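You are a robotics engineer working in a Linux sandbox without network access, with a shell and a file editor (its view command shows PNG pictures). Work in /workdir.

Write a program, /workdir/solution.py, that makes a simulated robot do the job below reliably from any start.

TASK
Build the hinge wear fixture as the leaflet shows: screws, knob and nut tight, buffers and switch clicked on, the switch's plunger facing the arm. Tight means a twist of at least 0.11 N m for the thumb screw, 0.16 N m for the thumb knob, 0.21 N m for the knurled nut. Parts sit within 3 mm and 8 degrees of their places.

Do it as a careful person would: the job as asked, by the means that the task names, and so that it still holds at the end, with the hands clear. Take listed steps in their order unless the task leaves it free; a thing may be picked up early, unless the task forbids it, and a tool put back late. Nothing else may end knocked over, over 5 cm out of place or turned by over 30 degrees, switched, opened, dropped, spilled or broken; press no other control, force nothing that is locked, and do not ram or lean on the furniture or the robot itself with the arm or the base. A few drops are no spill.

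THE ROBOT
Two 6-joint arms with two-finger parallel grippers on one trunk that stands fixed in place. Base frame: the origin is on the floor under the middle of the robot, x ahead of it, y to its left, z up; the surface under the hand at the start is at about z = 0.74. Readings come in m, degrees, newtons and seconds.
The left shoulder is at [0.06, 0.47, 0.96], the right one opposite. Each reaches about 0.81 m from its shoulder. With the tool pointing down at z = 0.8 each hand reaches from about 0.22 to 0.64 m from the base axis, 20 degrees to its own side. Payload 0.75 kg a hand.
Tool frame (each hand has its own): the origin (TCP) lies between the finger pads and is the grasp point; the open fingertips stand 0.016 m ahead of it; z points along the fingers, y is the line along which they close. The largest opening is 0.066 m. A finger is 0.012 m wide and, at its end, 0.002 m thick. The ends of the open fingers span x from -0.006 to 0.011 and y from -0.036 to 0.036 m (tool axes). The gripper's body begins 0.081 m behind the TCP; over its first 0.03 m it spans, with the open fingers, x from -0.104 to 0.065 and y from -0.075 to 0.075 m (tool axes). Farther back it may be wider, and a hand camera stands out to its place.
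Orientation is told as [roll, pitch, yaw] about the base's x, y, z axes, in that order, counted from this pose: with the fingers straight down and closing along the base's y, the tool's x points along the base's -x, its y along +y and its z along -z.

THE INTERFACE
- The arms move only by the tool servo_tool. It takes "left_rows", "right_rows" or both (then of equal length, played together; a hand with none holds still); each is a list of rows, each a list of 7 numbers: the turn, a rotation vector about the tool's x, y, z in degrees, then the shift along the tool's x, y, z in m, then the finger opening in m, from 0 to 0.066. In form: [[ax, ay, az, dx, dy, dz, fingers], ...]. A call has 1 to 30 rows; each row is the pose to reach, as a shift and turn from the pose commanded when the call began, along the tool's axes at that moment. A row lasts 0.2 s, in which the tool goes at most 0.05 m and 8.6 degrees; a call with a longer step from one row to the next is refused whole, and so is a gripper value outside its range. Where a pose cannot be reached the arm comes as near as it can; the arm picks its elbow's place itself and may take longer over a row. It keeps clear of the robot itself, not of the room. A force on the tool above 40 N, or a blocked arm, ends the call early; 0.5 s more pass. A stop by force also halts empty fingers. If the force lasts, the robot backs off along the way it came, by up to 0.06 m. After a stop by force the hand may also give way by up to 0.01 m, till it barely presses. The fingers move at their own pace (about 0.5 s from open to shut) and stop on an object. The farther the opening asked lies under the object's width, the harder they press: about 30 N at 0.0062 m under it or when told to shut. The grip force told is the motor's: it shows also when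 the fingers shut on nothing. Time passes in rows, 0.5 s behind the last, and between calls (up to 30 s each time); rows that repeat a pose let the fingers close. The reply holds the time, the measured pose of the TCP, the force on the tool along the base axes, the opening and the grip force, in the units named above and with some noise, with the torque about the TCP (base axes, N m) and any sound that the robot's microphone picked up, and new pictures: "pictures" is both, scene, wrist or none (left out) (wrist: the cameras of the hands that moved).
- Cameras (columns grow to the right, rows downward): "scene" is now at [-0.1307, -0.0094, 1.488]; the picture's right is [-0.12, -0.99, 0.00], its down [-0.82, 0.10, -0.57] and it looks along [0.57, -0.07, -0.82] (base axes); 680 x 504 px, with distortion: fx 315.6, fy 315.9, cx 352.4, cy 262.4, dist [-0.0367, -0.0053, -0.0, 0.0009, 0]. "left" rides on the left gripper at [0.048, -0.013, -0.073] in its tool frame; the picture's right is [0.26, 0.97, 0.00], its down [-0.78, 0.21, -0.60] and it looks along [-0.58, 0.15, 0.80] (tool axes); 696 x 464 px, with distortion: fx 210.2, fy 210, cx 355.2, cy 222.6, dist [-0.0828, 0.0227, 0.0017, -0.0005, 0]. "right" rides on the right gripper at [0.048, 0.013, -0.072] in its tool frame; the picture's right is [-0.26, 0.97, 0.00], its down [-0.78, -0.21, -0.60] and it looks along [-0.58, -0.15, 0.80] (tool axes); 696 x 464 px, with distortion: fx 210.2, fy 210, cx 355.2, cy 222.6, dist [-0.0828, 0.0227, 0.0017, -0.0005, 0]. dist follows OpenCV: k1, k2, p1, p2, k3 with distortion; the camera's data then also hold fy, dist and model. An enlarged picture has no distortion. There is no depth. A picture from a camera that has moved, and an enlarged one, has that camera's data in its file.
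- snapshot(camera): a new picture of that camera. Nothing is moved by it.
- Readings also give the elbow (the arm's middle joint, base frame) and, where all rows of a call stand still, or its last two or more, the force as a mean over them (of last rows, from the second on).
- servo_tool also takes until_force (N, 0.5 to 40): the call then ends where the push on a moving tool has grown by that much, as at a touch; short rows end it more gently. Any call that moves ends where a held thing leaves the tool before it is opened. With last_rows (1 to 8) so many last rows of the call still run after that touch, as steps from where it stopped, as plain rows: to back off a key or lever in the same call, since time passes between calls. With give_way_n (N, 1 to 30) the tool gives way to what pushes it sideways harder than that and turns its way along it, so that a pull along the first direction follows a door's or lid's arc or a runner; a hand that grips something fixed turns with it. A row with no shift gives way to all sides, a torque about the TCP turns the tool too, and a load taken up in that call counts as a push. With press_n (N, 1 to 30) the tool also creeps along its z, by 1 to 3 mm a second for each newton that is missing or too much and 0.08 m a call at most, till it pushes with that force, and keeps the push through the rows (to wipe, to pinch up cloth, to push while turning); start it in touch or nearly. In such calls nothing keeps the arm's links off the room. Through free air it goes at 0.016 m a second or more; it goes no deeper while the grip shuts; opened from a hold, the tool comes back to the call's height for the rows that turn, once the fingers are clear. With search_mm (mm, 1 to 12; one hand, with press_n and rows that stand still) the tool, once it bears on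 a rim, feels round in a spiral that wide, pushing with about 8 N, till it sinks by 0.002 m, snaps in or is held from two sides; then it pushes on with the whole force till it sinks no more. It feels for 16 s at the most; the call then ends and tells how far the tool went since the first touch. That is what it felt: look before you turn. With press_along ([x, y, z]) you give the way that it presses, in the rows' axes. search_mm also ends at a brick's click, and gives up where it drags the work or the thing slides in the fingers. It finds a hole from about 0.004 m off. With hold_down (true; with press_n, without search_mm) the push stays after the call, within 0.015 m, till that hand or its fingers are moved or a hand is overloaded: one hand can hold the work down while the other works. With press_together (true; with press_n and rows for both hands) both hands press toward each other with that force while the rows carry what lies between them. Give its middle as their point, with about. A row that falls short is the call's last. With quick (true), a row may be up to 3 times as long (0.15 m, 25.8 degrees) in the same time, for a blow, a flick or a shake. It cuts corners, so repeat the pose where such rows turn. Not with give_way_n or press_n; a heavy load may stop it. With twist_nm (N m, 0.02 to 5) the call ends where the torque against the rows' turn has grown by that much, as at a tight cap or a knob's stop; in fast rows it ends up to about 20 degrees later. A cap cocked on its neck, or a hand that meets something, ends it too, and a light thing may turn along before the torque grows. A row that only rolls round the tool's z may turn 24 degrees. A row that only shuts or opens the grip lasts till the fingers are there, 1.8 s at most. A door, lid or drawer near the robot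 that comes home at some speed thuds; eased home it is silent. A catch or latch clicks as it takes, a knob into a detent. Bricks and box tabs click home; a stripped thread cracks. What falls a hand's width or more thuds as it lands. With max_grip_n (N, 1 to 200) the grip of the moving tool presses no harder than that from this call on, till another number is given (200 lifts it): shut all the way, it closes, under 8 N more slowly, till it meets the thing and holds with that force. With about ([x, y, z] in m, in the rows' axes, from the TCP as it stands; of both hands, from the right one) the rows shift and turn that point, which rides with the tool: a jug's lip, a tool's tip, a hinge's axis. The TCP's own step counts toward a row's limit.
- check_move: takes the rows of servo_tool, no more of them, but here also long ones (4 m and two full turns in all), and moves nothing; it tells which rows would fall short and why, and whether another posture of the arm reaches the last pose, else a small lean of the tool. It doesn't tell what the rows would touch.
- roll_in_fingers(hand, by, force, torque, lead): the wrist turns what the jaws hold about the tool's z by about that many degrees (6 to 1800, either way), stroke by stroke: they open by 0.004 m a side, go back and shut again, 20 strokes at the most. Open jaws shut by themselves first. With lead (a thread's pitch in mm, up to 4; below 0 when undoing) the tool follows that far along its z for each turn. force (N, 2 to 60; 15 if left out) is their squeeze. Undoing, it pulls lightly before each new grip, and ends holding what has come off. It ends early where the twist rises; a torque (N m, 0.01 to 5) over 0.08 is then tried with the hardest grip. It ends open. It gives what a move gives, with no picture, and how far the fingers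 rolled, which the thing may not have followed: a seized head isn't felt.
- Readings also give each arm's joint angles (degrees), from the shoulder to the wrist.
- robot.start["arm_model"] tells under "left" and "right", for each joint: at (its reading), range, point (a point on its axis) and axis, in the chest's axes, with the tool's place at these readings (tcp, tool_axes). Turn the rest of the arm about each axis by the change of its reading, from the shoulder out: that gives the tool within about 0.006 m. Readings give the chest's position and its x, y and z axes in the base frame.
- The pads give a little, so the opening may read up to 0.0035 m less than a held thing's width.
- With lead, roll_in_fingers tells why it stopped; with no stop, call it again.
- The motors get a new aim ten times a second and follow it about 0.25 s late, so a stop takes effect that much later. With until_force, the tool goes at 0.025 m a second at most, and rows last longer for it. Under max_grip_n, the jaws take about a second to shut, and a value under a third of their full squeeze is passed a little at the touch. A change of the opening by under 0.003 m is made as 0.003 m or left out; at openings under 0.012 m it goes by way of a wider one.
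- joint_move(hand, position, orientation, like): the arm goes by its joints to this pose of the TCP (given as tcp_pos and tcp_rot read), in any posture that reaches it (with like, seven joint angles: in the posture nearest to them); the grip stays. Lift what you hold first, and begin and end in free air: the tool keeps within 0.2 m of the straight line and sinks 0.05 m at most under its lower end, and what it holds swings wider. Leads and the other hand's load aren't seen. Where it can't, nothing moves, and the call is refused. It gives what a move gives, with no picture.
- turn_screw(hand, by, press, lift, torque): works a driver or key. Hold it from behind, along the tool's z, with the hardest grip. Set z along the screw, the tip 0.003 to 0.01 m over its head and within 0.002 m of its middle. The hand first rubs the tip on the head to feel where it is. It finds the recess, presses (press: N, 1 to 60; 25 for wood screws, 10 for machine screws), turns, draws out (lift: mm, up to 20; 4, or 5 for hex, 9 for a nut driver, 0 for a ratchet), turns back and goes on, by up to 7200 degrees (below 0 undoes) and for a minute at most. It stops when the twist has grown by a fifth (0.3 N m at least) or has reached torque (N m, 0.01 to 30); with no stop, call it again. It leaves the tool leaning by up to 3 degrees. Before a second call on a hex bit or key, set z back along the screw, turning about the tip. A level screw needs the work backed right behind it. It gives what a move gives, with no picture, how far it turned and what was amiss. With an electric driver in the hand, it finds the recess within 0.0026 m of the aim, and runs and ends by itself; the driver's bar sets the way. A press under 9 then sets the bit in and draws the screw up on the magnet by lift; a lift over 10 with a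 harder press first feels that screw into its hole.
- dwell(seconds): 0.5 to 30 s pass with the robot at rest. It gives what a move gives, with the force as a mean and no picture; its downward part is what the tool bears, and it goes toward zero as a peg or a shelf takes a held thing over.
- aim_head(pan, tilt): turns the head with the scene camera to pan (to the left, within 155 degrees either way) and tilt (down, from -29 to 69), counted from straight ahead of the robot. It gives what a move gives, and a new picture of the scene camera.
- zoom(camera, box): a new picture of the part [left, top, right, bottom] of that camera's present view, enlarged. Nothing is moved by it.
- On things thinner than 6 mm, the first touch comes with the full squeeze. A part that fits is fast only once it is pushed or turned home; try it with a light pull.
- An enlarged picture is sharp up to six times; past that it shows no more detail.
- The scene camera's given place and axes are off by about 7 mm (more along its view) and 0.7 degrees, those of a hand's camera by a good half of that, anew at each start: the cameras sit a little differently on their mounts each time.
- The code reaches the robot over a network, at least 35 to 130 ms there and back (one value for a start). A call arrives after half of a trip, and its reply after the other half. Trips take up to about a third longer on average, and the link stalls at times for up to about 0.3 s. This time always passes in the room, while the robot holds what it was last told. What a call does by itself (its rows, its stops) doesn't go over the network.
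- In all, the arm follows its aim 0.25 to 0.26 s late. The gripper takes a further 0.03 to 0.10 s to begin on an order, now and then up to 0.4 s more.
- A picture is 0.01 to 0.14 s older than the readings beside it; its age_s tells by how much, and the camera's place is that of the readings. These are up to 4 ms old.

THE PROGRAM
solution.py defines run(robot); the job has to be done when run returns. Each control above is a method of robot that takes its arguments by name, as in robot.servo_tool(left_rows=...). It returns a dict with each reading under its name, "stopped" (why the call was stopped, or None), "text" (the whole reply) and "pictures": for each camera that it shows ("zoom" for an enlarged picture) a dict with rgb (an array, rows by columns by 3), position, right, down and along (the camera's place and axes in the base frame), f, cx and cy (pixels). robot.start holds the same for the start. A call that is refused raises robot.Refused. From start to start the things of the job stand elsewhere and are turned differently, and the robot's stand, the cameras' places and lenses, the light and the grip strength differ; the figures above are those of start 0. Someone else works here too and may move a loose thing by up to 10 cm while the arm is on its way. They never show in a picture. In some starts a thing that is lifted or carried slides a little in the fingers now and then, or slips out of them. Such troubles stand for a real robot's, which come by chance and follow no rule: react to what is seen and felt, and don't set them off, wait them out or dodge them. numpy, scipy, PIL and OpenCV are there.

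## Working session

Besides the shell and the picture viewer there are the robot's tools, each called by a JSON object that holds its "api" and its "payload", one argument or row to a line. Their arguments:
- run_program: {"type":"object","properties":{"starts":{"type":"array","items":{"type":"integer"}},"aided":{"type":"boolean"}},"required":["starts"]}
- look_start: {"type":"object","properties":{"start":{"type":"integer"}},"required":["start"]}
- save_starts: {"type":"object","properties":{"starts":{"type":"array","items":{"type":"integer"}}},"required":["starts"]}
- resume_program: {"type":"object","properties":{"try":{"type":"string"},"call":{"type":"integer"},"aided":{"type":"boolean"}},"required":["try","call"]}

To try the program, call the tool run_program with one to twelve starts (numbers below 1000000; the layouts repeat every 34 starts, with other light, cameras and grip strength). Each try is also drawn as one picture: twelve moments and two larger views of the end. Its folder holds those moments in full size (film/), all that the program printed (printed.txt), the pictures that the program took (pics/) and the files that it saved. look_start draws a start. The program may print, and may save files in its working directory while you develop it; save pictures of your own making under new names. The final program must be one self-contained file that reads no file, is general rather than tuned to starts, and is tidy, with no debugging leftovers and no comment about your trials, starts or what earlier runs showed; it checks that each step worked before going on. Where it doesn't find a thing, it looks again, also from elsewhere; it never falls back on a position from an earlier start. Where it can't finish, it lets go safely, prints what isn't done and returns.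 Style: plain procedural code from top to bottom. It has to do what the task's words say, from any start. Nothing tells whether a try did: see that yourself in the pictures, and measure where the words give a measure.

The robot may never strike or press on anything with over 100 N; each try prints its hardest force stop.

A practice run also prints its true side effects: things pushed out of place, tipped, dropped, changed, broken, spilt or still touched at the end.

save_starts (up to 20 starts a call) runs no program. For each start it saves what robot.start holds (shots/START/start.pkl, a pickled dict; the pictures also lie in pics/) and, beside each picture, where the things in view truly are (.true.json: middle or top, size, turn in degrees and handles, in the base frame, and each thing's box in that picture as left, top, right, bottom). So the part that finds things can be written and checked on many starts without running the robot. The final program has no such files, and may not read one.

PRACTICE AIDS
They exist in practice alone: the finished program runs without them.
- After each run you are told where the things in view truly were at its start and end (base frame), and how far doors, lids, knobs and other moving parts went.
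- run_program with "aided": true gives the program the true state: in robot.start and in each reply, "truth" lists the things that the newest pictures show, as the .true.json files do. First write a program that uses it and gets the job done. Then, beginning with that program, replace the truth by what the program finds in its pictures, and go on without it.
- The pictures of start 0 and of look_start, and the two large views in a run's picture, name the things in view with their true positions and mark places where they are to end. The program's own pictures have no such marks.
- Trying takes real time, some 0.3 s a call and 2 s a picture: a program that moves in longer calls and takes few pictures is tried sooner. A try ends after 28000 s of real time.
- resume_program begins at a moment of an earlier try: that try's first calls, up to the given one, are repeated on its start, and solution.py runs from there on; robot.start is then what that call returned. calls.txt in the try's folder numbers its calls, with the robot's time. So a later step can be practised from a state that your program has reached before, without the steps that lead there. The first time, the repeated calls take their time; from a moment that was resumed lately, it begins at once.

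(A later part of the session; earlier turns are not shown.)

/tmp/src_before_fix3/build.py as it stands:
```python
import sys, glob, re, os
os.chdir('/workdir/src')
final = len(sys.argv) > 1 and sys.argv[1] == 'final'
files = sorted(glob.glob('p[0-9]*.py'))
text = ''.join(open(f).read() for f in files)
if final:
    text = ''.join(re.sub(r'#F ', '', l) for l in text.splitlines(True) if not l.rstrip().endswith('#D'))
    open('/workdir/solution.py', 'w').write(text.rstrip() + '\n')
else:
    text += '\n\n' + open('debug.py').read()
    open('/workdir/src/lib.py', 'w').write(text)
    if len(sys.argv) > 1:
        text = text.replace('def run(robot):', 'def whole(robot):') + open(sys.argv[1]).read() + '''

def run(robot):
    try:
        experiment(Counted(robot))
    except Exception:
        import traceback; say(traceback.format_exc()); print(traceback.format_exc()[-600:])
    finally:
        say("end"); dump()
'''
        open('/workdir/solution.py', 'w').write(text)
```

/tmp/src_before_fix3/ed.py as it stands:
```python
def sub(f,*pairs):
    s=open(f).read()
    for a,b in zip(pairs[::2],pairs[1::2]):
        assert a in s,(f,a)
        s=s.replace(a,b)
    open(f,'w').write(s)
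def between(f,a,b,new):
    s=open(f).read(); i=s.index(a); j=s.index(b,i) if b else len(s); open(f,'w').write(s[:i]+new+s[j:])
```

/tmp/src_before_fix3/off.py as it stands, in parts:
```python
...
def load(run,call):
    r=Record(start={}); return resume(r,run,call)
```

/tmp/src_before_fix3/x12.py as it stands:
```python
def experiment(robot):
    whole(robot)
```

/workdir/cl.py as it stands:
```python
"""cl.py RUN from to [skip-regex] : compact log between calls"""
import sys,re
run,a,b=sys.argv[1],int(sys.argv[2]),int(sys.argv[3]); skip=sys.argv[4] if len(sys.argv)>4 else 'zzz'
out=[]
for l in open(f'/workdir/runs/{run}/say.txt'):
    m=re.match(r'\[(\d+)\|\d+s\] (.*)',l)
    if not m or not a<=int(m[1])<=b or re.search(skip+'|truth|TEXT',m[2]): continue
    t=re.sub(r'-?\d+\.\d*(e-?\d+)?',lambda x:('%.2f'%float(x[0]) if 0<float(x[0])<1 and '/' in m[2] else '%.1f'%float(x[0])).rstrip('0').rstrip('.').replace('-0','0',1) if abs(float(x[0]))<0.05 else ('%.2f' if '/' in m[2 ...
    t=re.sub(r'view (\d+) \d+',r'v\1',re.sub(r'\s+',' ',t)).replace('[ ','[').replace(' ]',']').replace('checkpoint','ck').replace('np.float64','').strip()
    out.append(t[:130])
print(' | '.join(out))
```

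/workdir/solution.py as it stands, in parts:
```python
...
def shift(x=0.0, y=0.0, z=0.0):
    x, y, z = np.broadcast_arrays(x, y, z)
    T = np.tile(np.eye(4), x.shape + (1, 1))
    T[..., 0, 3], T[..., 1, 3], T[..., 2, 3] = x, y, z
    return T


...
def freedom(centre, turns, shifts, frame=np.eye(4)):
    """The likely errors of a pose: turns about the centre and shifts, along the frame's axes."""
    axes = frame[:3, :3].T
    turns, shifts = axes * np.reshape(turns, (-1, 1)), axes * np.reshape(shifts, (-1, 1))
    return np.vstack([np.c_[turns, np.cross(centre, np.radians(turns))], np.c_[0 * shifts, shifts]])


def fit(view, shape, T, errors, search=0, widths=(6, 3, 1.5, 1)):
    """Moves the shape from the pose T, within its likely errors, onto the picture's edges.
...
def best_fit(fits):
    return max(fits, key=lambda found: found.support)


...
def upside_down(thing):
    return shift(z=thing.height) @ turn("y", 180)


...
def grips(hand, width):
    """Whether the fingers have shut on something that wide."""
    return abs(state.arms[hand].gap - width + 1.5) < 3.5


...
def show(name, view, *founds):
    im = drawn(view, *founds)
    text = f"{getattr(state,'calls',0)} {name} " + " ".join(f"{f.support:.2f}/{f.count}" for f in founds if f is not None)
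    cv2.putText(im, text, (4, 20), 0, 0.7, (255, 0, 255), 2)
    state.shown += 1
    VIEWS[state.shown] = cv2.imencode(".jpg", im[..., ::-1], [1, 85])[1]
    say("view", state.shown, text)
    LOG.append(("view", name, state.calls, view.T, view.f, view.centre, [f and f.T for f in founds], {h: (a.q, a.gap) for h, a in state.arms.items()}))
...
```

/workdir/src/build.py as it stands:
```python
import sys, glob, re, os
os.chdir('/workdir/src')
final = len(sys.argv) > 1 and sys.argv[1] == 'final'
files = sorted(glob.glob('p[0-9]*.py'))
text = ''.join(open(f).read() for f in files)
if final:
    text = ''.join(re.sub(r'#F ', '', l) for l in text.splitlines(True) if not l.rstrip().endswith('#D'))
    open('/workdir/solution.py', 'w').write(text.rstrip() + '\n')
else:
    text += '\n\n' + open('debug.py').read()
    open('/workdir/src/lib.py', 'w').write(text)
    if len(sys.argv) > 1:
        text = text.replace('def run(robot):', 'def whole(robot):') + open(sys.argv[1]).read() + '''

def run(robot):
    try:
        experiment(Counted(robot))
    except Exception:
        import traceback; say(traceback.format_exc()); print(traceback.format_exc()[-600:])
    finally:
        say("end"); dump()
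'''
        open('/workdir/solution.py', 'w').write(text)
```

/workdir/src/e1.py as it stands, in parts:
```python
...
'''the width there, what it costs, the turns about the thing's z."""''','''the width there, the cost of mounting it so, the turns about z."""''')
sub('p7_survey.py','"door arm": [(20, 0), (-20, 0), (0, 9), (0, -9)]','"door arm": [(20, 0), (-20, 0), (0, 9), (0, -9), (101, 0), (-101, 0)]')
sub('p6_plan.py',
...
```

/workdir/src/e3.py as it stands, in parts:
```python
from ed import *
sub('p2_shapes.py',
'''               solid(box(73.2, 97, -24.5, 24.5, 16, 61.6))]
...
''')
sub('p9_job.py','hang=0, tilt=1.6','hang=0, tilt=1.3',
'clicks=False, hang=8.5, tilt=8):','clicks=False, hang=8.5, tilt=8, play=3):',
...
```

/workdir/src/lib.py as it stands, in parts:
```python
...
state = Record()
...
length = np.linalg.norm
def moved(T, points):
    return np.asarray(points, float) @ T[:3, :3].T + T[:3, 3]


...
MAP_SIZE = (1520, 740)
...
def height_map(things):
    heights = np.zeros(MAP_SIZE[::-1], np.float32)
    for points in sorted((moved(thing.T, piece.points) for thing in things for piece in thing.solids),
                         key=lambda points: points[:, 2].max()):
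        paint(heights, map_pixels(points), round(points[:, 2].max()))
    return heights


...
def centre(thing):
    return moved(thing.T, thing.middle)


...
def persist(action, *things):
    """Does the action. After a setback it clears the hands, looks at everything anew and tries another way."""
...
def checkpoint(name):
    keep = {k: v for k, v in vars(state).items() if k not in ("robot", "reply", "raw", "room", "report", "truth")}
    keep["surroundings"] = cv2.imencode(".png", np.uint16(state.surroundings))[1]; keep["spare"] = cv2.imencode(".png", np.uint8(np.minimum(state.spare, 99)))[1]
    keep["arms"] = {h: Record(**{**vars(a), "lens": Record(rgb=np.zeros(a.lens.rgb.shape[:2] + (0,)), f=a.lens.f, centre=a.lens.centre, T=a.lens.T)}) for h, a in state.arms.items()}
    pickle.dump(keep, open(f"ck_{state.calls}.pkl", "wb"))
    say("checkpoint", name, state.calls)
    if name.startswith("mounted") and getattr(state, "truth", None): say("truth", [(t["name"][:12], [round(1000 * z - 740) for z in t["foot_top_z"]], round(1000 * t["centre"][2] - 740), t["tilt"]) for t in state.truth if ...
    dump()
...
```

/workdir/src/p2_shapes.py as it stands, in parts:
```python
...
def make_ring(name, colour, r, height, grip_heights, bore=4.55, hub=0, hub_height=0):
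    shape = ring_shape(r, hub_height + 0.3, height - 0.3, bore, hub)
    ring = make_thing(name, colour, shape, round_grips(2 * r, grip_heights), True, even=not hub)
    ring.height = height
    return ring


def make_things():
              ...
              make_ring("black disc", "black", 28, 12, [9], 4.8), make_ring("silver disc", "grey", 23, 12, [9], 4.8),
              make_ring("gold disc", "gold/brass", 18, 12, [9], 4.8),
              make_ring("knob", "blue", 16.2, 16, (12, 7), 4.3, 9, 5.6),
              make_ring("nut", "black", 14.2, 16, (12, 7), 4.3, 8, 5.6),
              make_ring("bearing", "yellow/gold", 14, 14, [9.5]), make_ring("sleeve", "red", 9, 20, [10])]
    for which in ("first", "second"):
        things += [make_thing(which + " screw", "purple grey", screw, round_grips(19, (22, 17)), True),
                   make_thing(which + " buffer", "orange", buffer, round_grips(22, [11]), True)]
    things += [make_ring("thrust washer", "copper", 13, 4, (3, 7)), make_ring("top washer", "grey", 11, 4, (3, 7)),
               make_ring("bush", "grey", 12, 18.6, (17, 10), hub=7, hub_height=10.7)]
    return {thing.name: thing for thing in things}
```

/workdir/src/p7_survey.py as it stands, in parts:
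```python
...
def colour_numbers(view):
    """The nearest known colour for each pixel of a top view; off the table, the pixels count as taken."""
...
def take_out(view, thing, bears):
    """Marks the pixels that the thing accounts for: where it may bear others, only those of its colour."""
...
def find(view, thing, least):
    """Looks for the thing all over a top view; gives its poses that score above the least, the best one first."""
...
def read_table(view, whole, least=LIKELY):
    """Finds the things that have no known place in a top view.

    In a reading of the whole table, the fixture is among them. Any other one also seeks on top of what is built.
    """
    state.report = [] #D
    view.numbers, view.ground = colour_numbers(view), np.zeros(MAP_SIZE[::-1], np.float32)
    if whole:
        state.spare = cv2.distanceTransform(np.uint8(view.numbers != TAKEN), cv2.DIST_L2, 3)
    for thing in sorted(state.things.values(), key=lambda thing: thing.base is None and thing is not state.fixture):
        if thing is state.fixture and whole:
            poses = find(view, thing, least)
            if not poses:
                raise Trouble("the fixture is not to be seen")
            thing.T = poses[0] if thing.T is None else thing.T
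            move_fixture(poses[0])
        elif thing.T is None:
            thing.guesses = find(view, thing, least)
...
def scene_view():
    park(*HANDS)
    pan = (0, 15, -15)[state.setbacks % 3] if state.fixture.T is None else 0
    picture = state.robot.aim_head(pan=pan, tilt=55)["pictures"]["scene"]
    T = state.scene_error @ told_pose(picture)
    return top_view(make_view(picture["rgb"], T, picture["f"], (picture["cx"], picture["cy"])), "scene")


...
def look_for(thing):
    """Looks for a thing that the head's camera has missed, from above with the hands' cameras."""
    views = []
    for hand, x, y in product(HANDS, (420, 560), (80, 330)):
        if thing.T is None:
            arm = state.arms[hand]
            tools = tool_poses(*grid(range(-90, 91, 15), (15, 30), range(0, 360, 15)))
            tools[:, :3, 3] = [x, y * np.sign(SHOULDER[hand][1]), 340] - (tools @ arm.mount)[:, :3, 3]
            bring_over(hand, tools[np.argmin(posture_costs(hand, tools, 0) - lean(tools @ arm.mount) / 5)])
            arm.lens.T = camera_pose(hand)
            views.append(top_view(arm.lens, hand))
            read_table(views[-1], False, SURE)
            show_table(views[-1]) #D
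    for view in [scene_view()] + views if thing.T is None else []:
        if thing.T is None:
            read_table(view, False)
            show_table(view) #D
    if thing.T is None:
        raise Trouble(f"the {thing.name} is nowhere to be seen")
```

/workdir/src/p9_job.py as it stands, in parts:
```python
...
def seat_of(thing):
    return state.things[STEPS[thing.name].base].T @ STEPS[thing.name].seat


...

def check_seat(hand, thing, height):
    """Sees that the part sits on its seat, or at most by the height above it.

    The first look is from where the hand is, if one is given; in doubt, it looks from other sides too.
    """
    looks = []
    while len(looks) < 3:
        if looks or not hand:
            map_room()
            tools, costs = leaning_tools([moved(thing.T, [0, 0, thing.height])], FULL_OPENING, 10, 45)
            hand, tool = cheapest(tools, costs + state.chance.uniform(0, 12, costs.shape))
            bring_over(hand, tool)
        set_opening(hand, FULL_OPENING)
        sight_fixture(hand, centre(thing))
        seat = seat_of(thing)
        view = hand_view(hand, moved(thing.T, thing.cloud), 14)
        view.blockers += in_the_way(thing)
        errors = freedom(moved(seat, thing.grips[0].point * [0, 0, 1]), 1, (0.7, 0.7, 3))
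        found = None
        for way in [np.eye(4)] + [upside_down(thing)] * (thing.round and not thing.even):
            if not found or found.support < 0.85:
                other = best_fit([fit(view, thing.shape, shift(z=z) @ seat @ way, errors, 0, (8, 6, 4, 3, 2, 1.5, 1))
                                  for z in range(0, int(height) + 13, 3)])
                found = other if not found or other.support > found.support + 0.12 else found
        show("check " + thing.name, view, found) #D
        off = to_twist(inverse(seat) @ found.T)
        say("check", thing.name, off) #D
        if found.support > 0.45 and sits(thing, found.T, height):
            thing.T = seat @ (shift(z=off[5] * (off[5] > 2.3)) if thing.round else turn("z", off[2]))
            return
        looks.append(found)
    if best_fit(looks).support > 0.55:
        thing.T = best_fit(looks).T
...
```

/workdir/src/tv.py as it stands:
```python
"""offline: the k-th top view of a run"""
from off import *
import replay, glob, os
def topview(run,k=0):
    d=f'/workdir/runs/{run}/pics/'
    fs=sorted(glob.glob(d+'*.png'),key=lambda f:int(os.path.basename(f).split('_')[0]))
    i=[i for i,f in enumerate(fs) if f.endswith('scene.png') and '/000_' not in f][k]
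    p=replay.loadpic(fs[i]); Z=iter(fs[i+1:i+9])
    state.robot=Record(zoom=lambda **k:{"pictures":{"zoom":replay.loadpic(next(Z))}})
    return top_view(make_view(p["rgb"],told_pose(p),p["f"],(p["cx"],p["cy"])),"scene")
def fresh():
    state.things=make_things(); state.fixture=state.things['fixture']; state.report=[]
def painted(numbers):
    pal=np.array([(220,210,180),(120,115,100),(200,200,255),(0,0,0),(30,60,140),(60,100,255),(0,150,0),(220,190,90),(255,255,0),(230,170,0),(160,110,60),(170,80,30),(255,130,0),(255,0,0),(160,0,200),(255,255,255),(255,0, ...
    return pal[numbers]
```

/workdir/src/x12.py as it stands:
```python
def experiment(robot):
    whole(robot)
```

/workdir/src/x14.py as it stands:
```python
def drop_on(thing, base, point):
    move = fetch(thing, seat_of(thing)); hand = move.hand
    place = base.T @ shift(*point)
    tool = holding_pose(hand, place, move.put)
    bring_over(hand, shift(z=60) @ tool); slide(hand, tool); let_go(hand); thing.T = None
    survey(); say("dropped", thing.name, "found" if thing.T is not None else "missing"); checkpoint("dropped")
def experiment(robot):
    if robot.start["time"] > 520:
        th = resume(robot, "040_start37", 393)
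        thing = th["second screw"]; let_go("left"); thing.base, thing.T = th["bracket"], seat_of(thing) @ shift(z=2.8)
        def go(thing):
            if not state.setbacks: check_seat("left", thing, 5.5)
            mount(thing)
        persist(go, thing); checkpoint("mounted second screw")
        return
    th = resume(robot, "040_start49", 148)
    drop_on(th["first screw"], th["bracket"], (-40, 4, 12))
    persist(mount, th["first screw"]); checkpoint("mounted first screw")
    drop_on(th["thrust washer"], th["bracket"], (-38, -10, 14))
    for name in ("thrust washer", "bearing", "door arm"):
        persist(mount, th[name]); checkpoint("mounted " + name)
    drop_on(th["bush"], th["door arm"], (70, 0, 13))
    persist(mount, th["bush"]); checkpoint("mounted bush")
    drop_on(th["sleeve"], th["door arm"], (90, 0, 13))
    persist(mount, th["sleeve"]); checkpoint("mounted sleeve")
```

View /tmp/m.png

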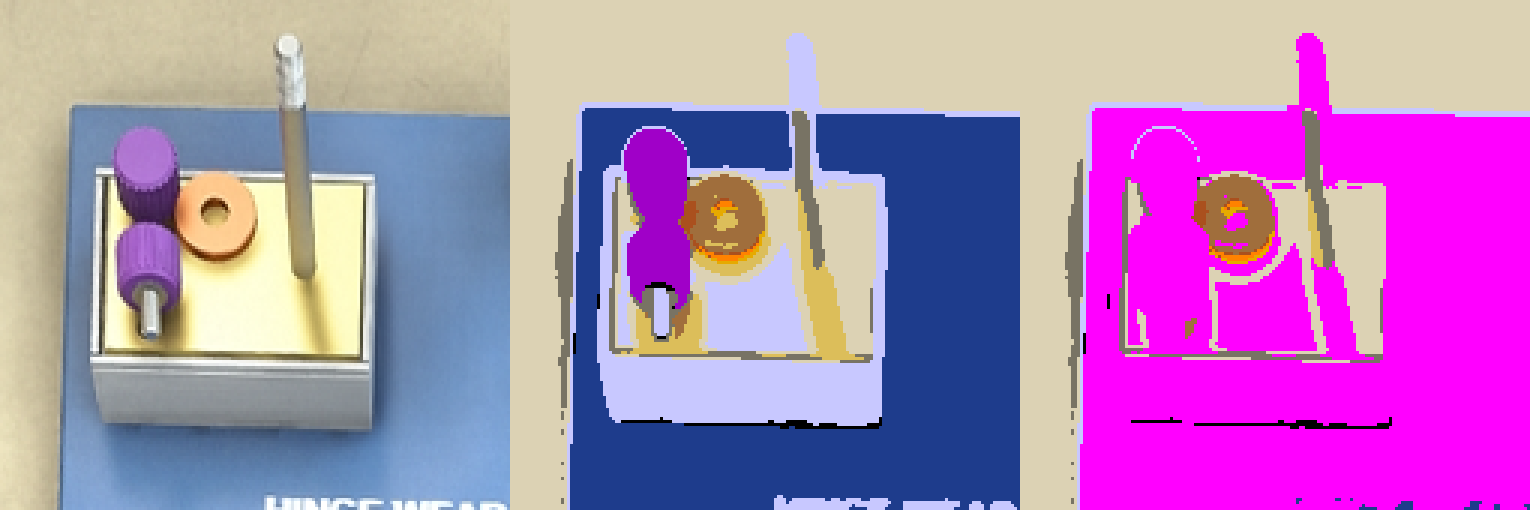

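```bash
cd /workdir/src; cat > e4.py <<'E'
from ed import *
sub('p2_shapes.py','make_ring("thrust washer", "copper", 13, 4, (3, 7)), make_ring("top washer", "grey", 11, 4, (3, 7)),\n               make_ring("bush"',
 'make_ring("thrust washer", "copper/wood", 13, 4, (3, 7)), make_ring("top washer", "grey", 11, 4, (3, 7)),\n               make_ring("bush"')
sub('p7_survey.py','''    for view in [scene_view()] + views if thing.T is None else []:
''','''    for view in views:
''')
E
python e4.py; python build.py; cat > t.py <<'E'
from tv import *
import tv, lib, re
th=load('041_start49',401)
err=state.scene_error; told=lib.told_pose; tv.told_pose=lambda p: err@told(p)
v=topview('041_start49',1)
read_table(v,False,0.3); print([(n,s[:4].round(2).tolist()) for n,s in state.report if 'thrust' in n], centre(th['thrust washer']))
for d in sorted(glob.glob('/workdir/runs/0[34][890]_*')):
    run=d.split('/')[-1]
    if run[:3] not in ('038','039','040'): continue
    ck=min(int(re.search(r'ck_(\d+)',f)[1]) for f in glob.glob(d+'/ck_*.pkl'))
    th=load(run,ck); err=state.scene_error; t=th['thrust washer']; old=centre(t); out=[]
    v=topview(run,1)
    for col in ('copper','copper/wood'):
        t.colours=[col]; t.T=None; v.blockers=[]
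        read_table(v,False) if 0 else None
        v.numbers,v.ground=colour_numbers(v),np.zeros(MAP_SIZE[::-1],np.float32)
        for o in th.values():
            if o is t: break
            if o.T is None: continue
            take_out(v,o,False); v.blockers.append((o.shape,o.T,1.0))
            if not o.width: v.ground=np.maximum(v.ground,cv2.erode(height_map([o]),np.ones((5,5))))
        g=find(v,t,0.9); out.append((state.scores[0,0].round(2),length(moved(g[0],t.middle)-old).round(1),len(g)) if g else None)
    print(run,*[tuple(map(float,o)) if o else None for o in out],flush=True)
E
time python t.py
```

```text
[('thrust washer', [[1.71, 0.76, 0.94, 0.0], [1.5, 0.83, 0.73, 89.99], [1.36, 0.83, 0.59, 89.99], [1.32, 0.8, 0.68, 22.16]])] [420.36  63.96  48.  ]
038_start12 (2.25, 0.0, 1.0) (2.25, 0.0, 1.0)
038_start15 (2.27, 0.0, 1.0) (2.27, 0.0, 1.0)
038_start16 (2.26, 0.0, 1.0) (2.26, 0.0, 1.0)
038_start19 (2.27, 0.0, 1.0) (2.27, 0.0, 1.0)
038_start3 (2.28, 0.0, 1.0) (2.28, 0.0, 1.0)
038_start4 (2.21, 0.0, 1.0) (2.21, 0.0, 1.0)
038_start8 (2.23, 0.0, 1.0) (2.23, 0.0, 1.0)
038_start9 (2.25, 0.0, 1.0) (2.25, 0.0, 1.0)
039_start15 (2.21, 0.0, 1.0) (2.21, 0.0, 1.0)
039_start35 (2.26, 0.0, 1.0) (2.26, 0.0, 1.0)
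039_start36 (2.21, 0.0, 1.0) (2.21, 0.0, 1.0)
039_start39 (2.29, 0.0, 1.0) (2.29, 0.0, 1.0)
039_start40 (2.33, 0.0, 1.0) (2.33, 0.0, 1.0)
039_start41 (2.21, 0.0, 1.0) (2.21, 0.0, 1.0)
039_start44 (2.32, 0.0, 1.0) (2.32, 0.0, 1.0)
039_start45 (2.28, 0.0, 1.0) (2.28, 0.0, 1.0)
039_start47 (2.31, 0.0, 1.0) (2.31, 0.0, 1.0)
039_start48 (2.24, 0.0, 1.0) (2.24, 0.0, 1.0)
039_start52 (2.16, 0.0, 1.0) (2.16, 0.0, 1.0)
039_start9 (2.23, 0.0, 1.0) (2.23, 0.0, 1.0)
040_start34 (2.27, 0.0, 1.0) (2.27, 0.0, 1.0)
040_start35 (2.26, 0.0, 1.0) (2.26, 0.0, 1.0)
040_start37 (2.26, 0.0, 1.0) (2.26, 0.0, 1.0)
040_start38 (2.24, 0.0, 1.0) (2.24, 0.0, 1.0)
040_start42 (2.26, 0.0, 1.0) (2.26, 0.0, 1.0)
040_start43 (2.25, 0.0, 1.0) (2.25, 0.0, 1.0)
040_start46 (2.22, 0.0, 1.0) (2.22, 0.0, 1.0)
040_start49 (2.28, 0.0, 1.0) (2.28, 0.0, 1.0)
040_start50 (2.21, 0.0, 1.0) (2.21, 0.0, 1.0)
040_start51 (2.21, 0.0, 1.0) (2.21, 0.0, 1.0)
040_start53 (2.25, 0.0, 1.0) (2.25, 0.0, 1.0)
040_start75 (2.21, 0.0, 1.0) (2.21, 0.0, 1.0)
real	1m2.641s
user	1m1.039s
sys	0m3.090s
```

```bash
cd /workdir/src; cat > e4.py <<'E'
from ed import *
sub('p7_survey.py','key=lambda thing: thing.base is None and thing is not state.fixture):','key=lambda thing: thing.T is None and thing is not state.fixture):')
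sub('x14.py','''    drop_on(th["thrust washer"], th["bracket"], (-38, -10, 14))''','''    persist(mount, th["second screw"]); checkpoint("mounted second screw")
    drop_on(th["thrust washer"], th["bracket"], (-23, 10, 14))''')
E
python e4.py; python build.py x14.py
```

```text
(no output)
```

{"api": "resume_program", "payload": {
  "try": "040_start49",
  "call": 148,
  "aided": true
}}

```text
start 49: the program ran to its end; ended at 1638 s after 673 calls; force stops 0; side effects: hw bush is still touched; picture: runs/043_start49/film.png
truly, at the start (base frame, m): hinge fixture middle [0.455, -0.05, 0.775], turned -90.0 degrees; pin bracket middle [0.481, 0.18, 0.782], turned -161.0 degrees; thrust washer middle [0.308, 0.35, 0.758], turned -94.0 degrees; thrust bearing middle [0.365, 0.212, 0.755], turned 83.0 degrees; door arm middle [0.268, 0.013, 0.772], turned -83.0 degrees; flanged bush middle [0.387, 0.47, 0.749], turned 94.0 degrees; spacer sleeve middle [0.579, 0.158, 0.75], turned 48.0 degrees; top washer middle [0.303, 0.29, 0.758], turned -94.0 degrees; black load disc middle [0.41, -0.32, 0.746], turned 96.0 degrees; silver load disc middle [0.417, -0.603, 0.746], turned -166.0 degrees; gold load disc middle [0.673, -0.398, 0.746], turned 67.0 degrees; thumb screw middle [0.489, 0.322, 0.749], turned -99.0 degrees; thumb screw middle [0.233, 0.195, 0.749], turned 30.0 degrees; thumb knob middle [0.56, 0.301, 0.748], turned -24.0 degrees; knurled nut middle [0.339, -0.506, 0.748], turned -76.0 degrees; count switch middle [0.299, -0.302, 0.753], turned -102.0 degrees
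truly, at the end (base frame, m): hinge fixture middle [0.411, -0.035, 0.775], turned -91.0 degrees; pin bracket middle [0.413, 0.062, 0.822], turned -91.0 degrees; door arm middle [0.411, -0.045, 0.836], turned -91.0 degrees; flanged bush middle [0.386, 0.47, 0.786], turned 94.0 degrees; spacer sleeve middle [0.579, 0.158, 0.75], turned 48.0 degrees; top washer middle [0.303, 0.29, 0.758], turned -94.0 degrees; black load disc middle [0.41, -0.32, 0.746], turned 96.0 degrees; silver load disc middle [0.417, -0.603, 0.746], turned -166.0 degrees; gold load disc middle [0.673, -0.398, 0.746], turned 67.0 degrees; thumb screw middle [0.394, 0.088, 0.787], turned -29.0 degrees; thumb screw middle [0.434, 0.088, 0.787], turned 18.0 degrees; thumb knob middle [0.56, 0.301, 0.748], turned -24.0 degrees; knurled nut middle [0.339, -0.506, 0.748], turned -76.0 degrees; count switch middle [0.299, -0.302, 0.753], turned -102.0 degrees; stop buffer middle [0.48, -0.274, 0.751], turned -117.0 degrees; stop buffer middle [0.394, -0.455, 0.751], turned -149.0 degrees
Setback: the first screw is not where it was
Setback: there is no way to take the first screw to its place
raceback (most recent call last):
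  File "solution.py", line 2239, in run
    experiment(Counted(robot))
    ~~~~~~~~~~^^^^^^^^^^^^^^^^
  File "solution.py", line 2231, in experiment
    drop_on(th["bush"], th["door arm"], (70, 0, 13))
    ~~~~~~~^^^^^^^^^^^^^^^^^^^^^^^^^^^^^^^^^^^^^^^^^
  File "solution.py", line 2213, in drop_on
    bring_over(hand, shift(z=60) @ tool); slide(hand, tool); let_go(hand); thing.T = None
    ~~~~~~~~~~^^^^^^^^^^^^^^^^^^^^^^^^^^
  File "solution.py", line 1006, in bring_over
    raise Trouble("a place is out of reach")
<run_path>.Trouble: a place is out of reach
```

```bash
cd /workdir; python cl.py 043_start49 190 700 'settle|stroke|   at|down |goal|slipped|hold gap|seat fixture' | head -c 5500
```

```text
view 8 table; missing [] weak [] odd [('first screw', 72, 50), ('second screw', 57, 2)] | dropped first screw found | ck dropped 199 | route first screw left final tilt 34.0 40.0 grip [0 0 22.0] costs [10.4 1.0 0] | v9 spot first screw 0.50/72 | SETBACK the first screw is not where it was | ck setback 203 | view 10 table; missing [] weak [] odd [('first screw', 72, 50), ('second screw', 57, 2)] | fixture [-0.1 -0.4 0.2] [-0.1 0 -0.1] | v12 check first screw 0.61/28 | check first screw [0 -179.9 -0.8 -1.2 0.7 23.1] | fixture [-0.2 0.6 -0.3] [0 0.1 0] | v14 check first screw 0.30/130 | check first screw [-0.6 -0.6 0 -0.1 -0.8 -5.0] | fixture [-0.2 0 0.2] [0 0 0] | v16 check first screw 0.67/21 | check first screw [0 -179.8 0.1 -0.8 0.7 21.9] | SETBACK there is no way to take the first screw to its place | ck setback 234 | view 17 table; missing [] weak [] odd [('second screw', 57, 2)] | fixture [-0.9 0.3 0] [-0.3 0 -0.1] | v19 check first screw 0.13/180 | check first screw [-0.2 0.5 -0.1 1.2 -1.6 -4.7] | fixture [0.4 0.1 0.4] [0.2 0 0.1] | v21 check first screw 0.12/238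 | check first screw [0.4 -0.5 0.1 -1.7 -1.5 0.8] | fixture [-0.2 0.1 -0.1] [-0.1 -0.1 0] | v23 check first screw 0.12/258 | check first screw [0.9 0.8 -0.1 1.0 -1.5 7.4] | view 24 table; missing [] weak [] odd [('first screw', 48, 46), ('second screw', 57, 2)] | fixture [-0.3 -0.8 0.3] [-0.1 0 -0.1] | v26 check bracket 0.94/689 | check bracket [-0.6 -1.3 -0.4 0 -0.4 4.6] | fixture [-0.1 0.7 -0.1] [0.1 0.1 0.1] | v28 check bracket 0.91/544 | check bracket [-0.6 -1.1 -0.5 1.5 -1.8 3.7] | fixture [-0.1 -0.5 -0.2] [0 0.1 0] | v30 check bracket 0.87/514 | check bracket [0.4 0.1 -0.4 -0.1 -0.6 1.0] | fixture [-0.1 -0.1 0.3] [0 0 0] | v32 check bracket 1.00/635 | check bracket [0.4 0.1 -0.2 -0.5 -0.2 0.6] | route first screw left final tilt 28.0 20.0 grip [0 0 22.0] costs [1.4 0.3 0] | v33 spot first screw 0.86/133 | spot [7.2 9.6 -3.0] [89.7 -52.6 54.7] at [395.5 62.6 52.6] 78.0 | route first screw left [520.0 366.0 9.5] tilt 32.0 20.0 grip [0 0 17.0] costs [7.5 0.3 13.2] | v34 spot first screw 0.86/139 | spot [-0.5 -0.1 0] [-2.1 1.9 1.1] at [395.0 62.5 52.6] 75.0 | v35 spot first screw 0.72/187 | spot [-0.7 -0.6 -0.2] [-4.3 3.2 0.5] at [394.3 62.0 52.4] 70.0 | v36 hold first screw 0.90/60 | v37 hold first screw 0.92/51 | route first screw left final tilt 40.0 50.0 grip [0 0 22.0] costs [1.7 2.2 0] | v38 spot first screw 0.97/136 | spot [-1.1 -1.4 -0.2] [0.1 0 0] at [518.4 379.9 9.3] 90.0 | v39 spot first screw 0.89/180 | spot [0.2 -0.5 -0.3] [0.3 0 -0.1] at [518.6 379.5 9.0] 89.0 | v40 hold first screw 0.87/98 | ck fetched first screw 328 | lookout 10 40 from vertical 52.0 cost 4.1 | v41 hold first screw 0.89/98 | fixture [-0.3 0 0.2] [-0.1 0 -0.2] | v43 seat bracket 0.61/465 | base [0.9 0.2 0.8] strain 1.4 | ck on first screw 340 | fixture [0.2 0.2 0.1] [0 -0.1 0] | v45 check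 first screw 0.92/271 | check first screw [0.1 0.2 -0.2 0 -1.1 4.6] | ck put first screw 345 | tighten left -150 -65 | v46 spot first screw 0.67/207 | spot [-0.7 0.8 -0.3] [0.1 -0.1 0] at [427.7 84.9 52.7] 0 | STOPPED stopped in row 5 (left hand): the torque grew by the amount asked; the commanded pose is now the measured one | snug [0 0.14 0.17] 17.60 [0.12, 0.11, 0.20] | snug [0 0.20] 17.50 [0.12, 0.15, 0.21] | fixture [0.7 1.2 -0.7] [0 0 0.2] | v48 check first screw 0.66/159 | check first screw [-0.1 0.1 0 0.1 -1.4 -1.2] | ck mounted first screw 468 | route second screw left final tilt 27.0 30.0 grip [0 0 22.0] costs [0.6 0.6 0] | v49 spot second screw 0.91/136 | spot [0.3 -0.7 -0.2] [-32.7 5.4 -24.1] at [484.5 318.8 9.0] 89.0 | route second screw left final tilt 39.0 50.0 grip [0 0 22.0] costs [1.1 1.7 0] | v50 spot second screw 0.99/138 | spot [-0.5 0 0.1] [-0.1 0 -0.1] at [484.0 318.9 9.1] 89.0 | v51 spot second screw 0.85/179 | spot [-0.1 0 0.4] [-0.1 0 -0.1] at [483.9 318.8 9.5] 90.0 | v52 hold second screw 0.91/97 | ck fetched second screw 481 | lookout 0 40 from vertical 50.0 cost 3.9 | v53 hold second screw 0.70/99 | fixture [-0.9 -0.5 0.3] [-0.1 -0.1 -0.1] | v55 seat bracket 0.84/333 | base [-0.2 0.4 0.1] strain 0.6 | ck on second screw 497 | fixture [-0.3 0.4 0.4] [0.1 0 0] | v57 check second screw 0.73/146 | check second screw [-0.8 -0.4 0.1 0.6 -0.6 5.4] | ck put second screw 502 | tighten left -20 65 | v58 spot second screw 0.56/209 | spot [0.5 -0.4 -1.3] [0.1 -0.1 0] at [387.4 86.2 52.0] 0 | snug [0 0 0.11 0 0 0 0 0 0.05 0 0 0] 17.60 [-0.19, -0.28, 0] | snug [0 0 0.09 0 0 0.05 0 0.05 0 0 0 0.10] 17.60 [-0.21, 0.16, 0.07] | snug [0 0 0 0 0 0 0.05 0 0 0 0.08 0] 17.60 [-0.16, -0.19, 0] | STOPPED stopped in row 6 (left hand): the torque grew by the amount asked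; the commanded pose is now the measured one | snug [0 0.21] 17.60 [0.07, 0.24, 0.23] | snug [0 0.21] 17.60 [0.09, 0.22, 0.27] | fixture [0.2 0 -0.7] [-0.1 -0.1 0.1] | v60 check second screw 0.63/189 | check second screw [0.1 0.1 0.2 0.4 0.3 -0.9] | ck mounted second screw 668 | route thrust washer left final tilt 0 0 grip [0 0 3.0] costs [0.6 4.5 0] | v61 spot thrust washer 0.91/217 | spot [-0.8 0.2 -0.8] [0 0 0] at [302.2 348.1 17.2] 0 | v62 spot thrust washer 0.92/311 | spot [0.2 0.2 -0.1] [0 0 0] at [302.4 348.3 17.2] 0 | v63 hold thrust washer 0.96/273 | view 64 table; missing [] weak [] odd [] | dropped thrust washer found | ck dropped 696 | route thrust washer left final tilt 10.0 10.0 grip [0 0 7.0] costs [6.3 5.6 0] | v65 spot thrust washer 1.00/225 | spot [-0.5 0.9 0] [0 0 0] at [415.9 61
```

```bash
cd /workdir; grep -h " check [a-z ]* [01]\.[0-9]*/" runs/0{38,39,40}_*/say.txt | sed 's/.*check //' | awk -F/ '{print $2" "$1}' | sort -n | head -12 | tr '\n' '|'; cd src; cat > e4.py <<'E'
from ed import *
between('p9_job.py','''        errors = freedom(moved(seat, thing.grips[0].point * [0, 0, 1]), 1, (0.7, 0.7, 3))
''','''        show("check " + thing.name''','''        found = fit_over_seat(view, thing, np.eye(4), height)
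        if found.support < 0.85 and thing.round and not thing.even:
            upturned = fit_over_seat(view, thing, upside_down(thing), height)
            found = upturned if upturned.support > found.support + 0.12 else found
''')
sub('p9_job.py','''def check_seat(hand, thing, height):''','''def fit_over_seat(view, thing, way, height):
    """The best fit of the part, turned that way, between its seat and a little more than the height above it."""
    seat = seat_of(thing)
    errors = freedom(moved(seat, thing.grips[0].point * [0, 0, 1]), 1, (0.7, 0.7, 3))
    fits = [fit(view, thing.shape, shift(z=z) @ seat @ way, errors, 0, (8, 6, 4, 3, 2, 1.5, 1))
            for z in range(0, int(height) + 13, 3)]
    for found in fits:
        found.support *= min(found.count / 60, 1)
    return best_fit(fits)


def check_seat(hand, thing, height):''')
E
python e4.py; python build.py x12.py; sed -n '/^def fit_over_seat/,/^def tighten/p' p9_job.py; python -c "import ast;ast.parse(open('../solution.py').read())"; cp -r /workdir/src /workdir/bak/src_044
```

```text
96 second screw 0.66|98 thrust washer 1.00|99 bush 0.86|99 sleeve 0.98|99 sleeve 0.99|101 second screw 0.70|101 thrust washer 0.98|102 thrust washer 0.95|102 thrust washer 0.98|102 thrust washer 1.00|103 thrust washer 0.96|103 thrust washer 0.97|def fit_over_seat(view, thing, way, height):
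    """The best fit of the part, turned that way, between its seat and a little more than the height above it."""
    seat = seat_of(thing)
    errors = freedom(moved(seat, thing.grips[0].point * [0, 0, 1]), 1, (0.7, 0.7, 3))
    fits = [fit(view, thing.shape, shift(z=z) @ seat @ way, errors, 0, (8, 6, 4, 3, 2, 1.5, 1))
            for z in range(0, int(height) + 13, 3)]
    for found in fits:
        found.support *= min(found.count / 60, 1)
    return best_fit(fits)


def check_seat(hand, thing, height):
    """Sees that the part sits on its seat, or at most by the height above it.

    The first look is from where the hand is, if one is given; in doubt, it looks from other sides too.
    """
    looks = []
    while len(looks) < 3:
        if looks or not hand:
            map_room()
            tools, costs = leaning_tools([moved(thing.T, [0, 0, thing.height])], FULL_OPENING, 10, 45)
            hand, tool = cheapest(tools, costs + state.chance.uniform(0, 12, costs.shape))
            bring_over(hand, tool)
        set_opening(hand, FULL_OPENING)
        sight_fixture(hand, centre(thing))
        seat = seat_of(thing)
        view = hand_view(hand, moved(thing.T, thing.cloud), 14)
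        view.blockers += in_the_way(thing)
        found = fit_over_seat(view, thing, np.eye(4), height)
        if found.support < 0.85 and thing.round and not thing.even:
            upturned = fit_over_seat(view, thing, upside_down(thing), height)
            found = upturned if upturned.support > found.support + 0.12 else found
        show("check " + thing.name, view, found) #D
        off = to_twist(inverse(seat) @ found.T)
        say("check", thing.name, off) #D
        if found.support > 0.45 and sits(thing, found.T, height):
            thing.T = seat @ (shift(z=off[5] * (off[5] > 2.3)) if thing.round else turn("z", off[2]))
            return
        looks.append(found)
    if best_fit(looks).support > 0.55:
        thing.T = best_fit(looks).T
    else:
        thing.T = thing.base = None
    raise Trouble(f"the {thing.name} does not sit on its seat")


def tighten(thing):
```

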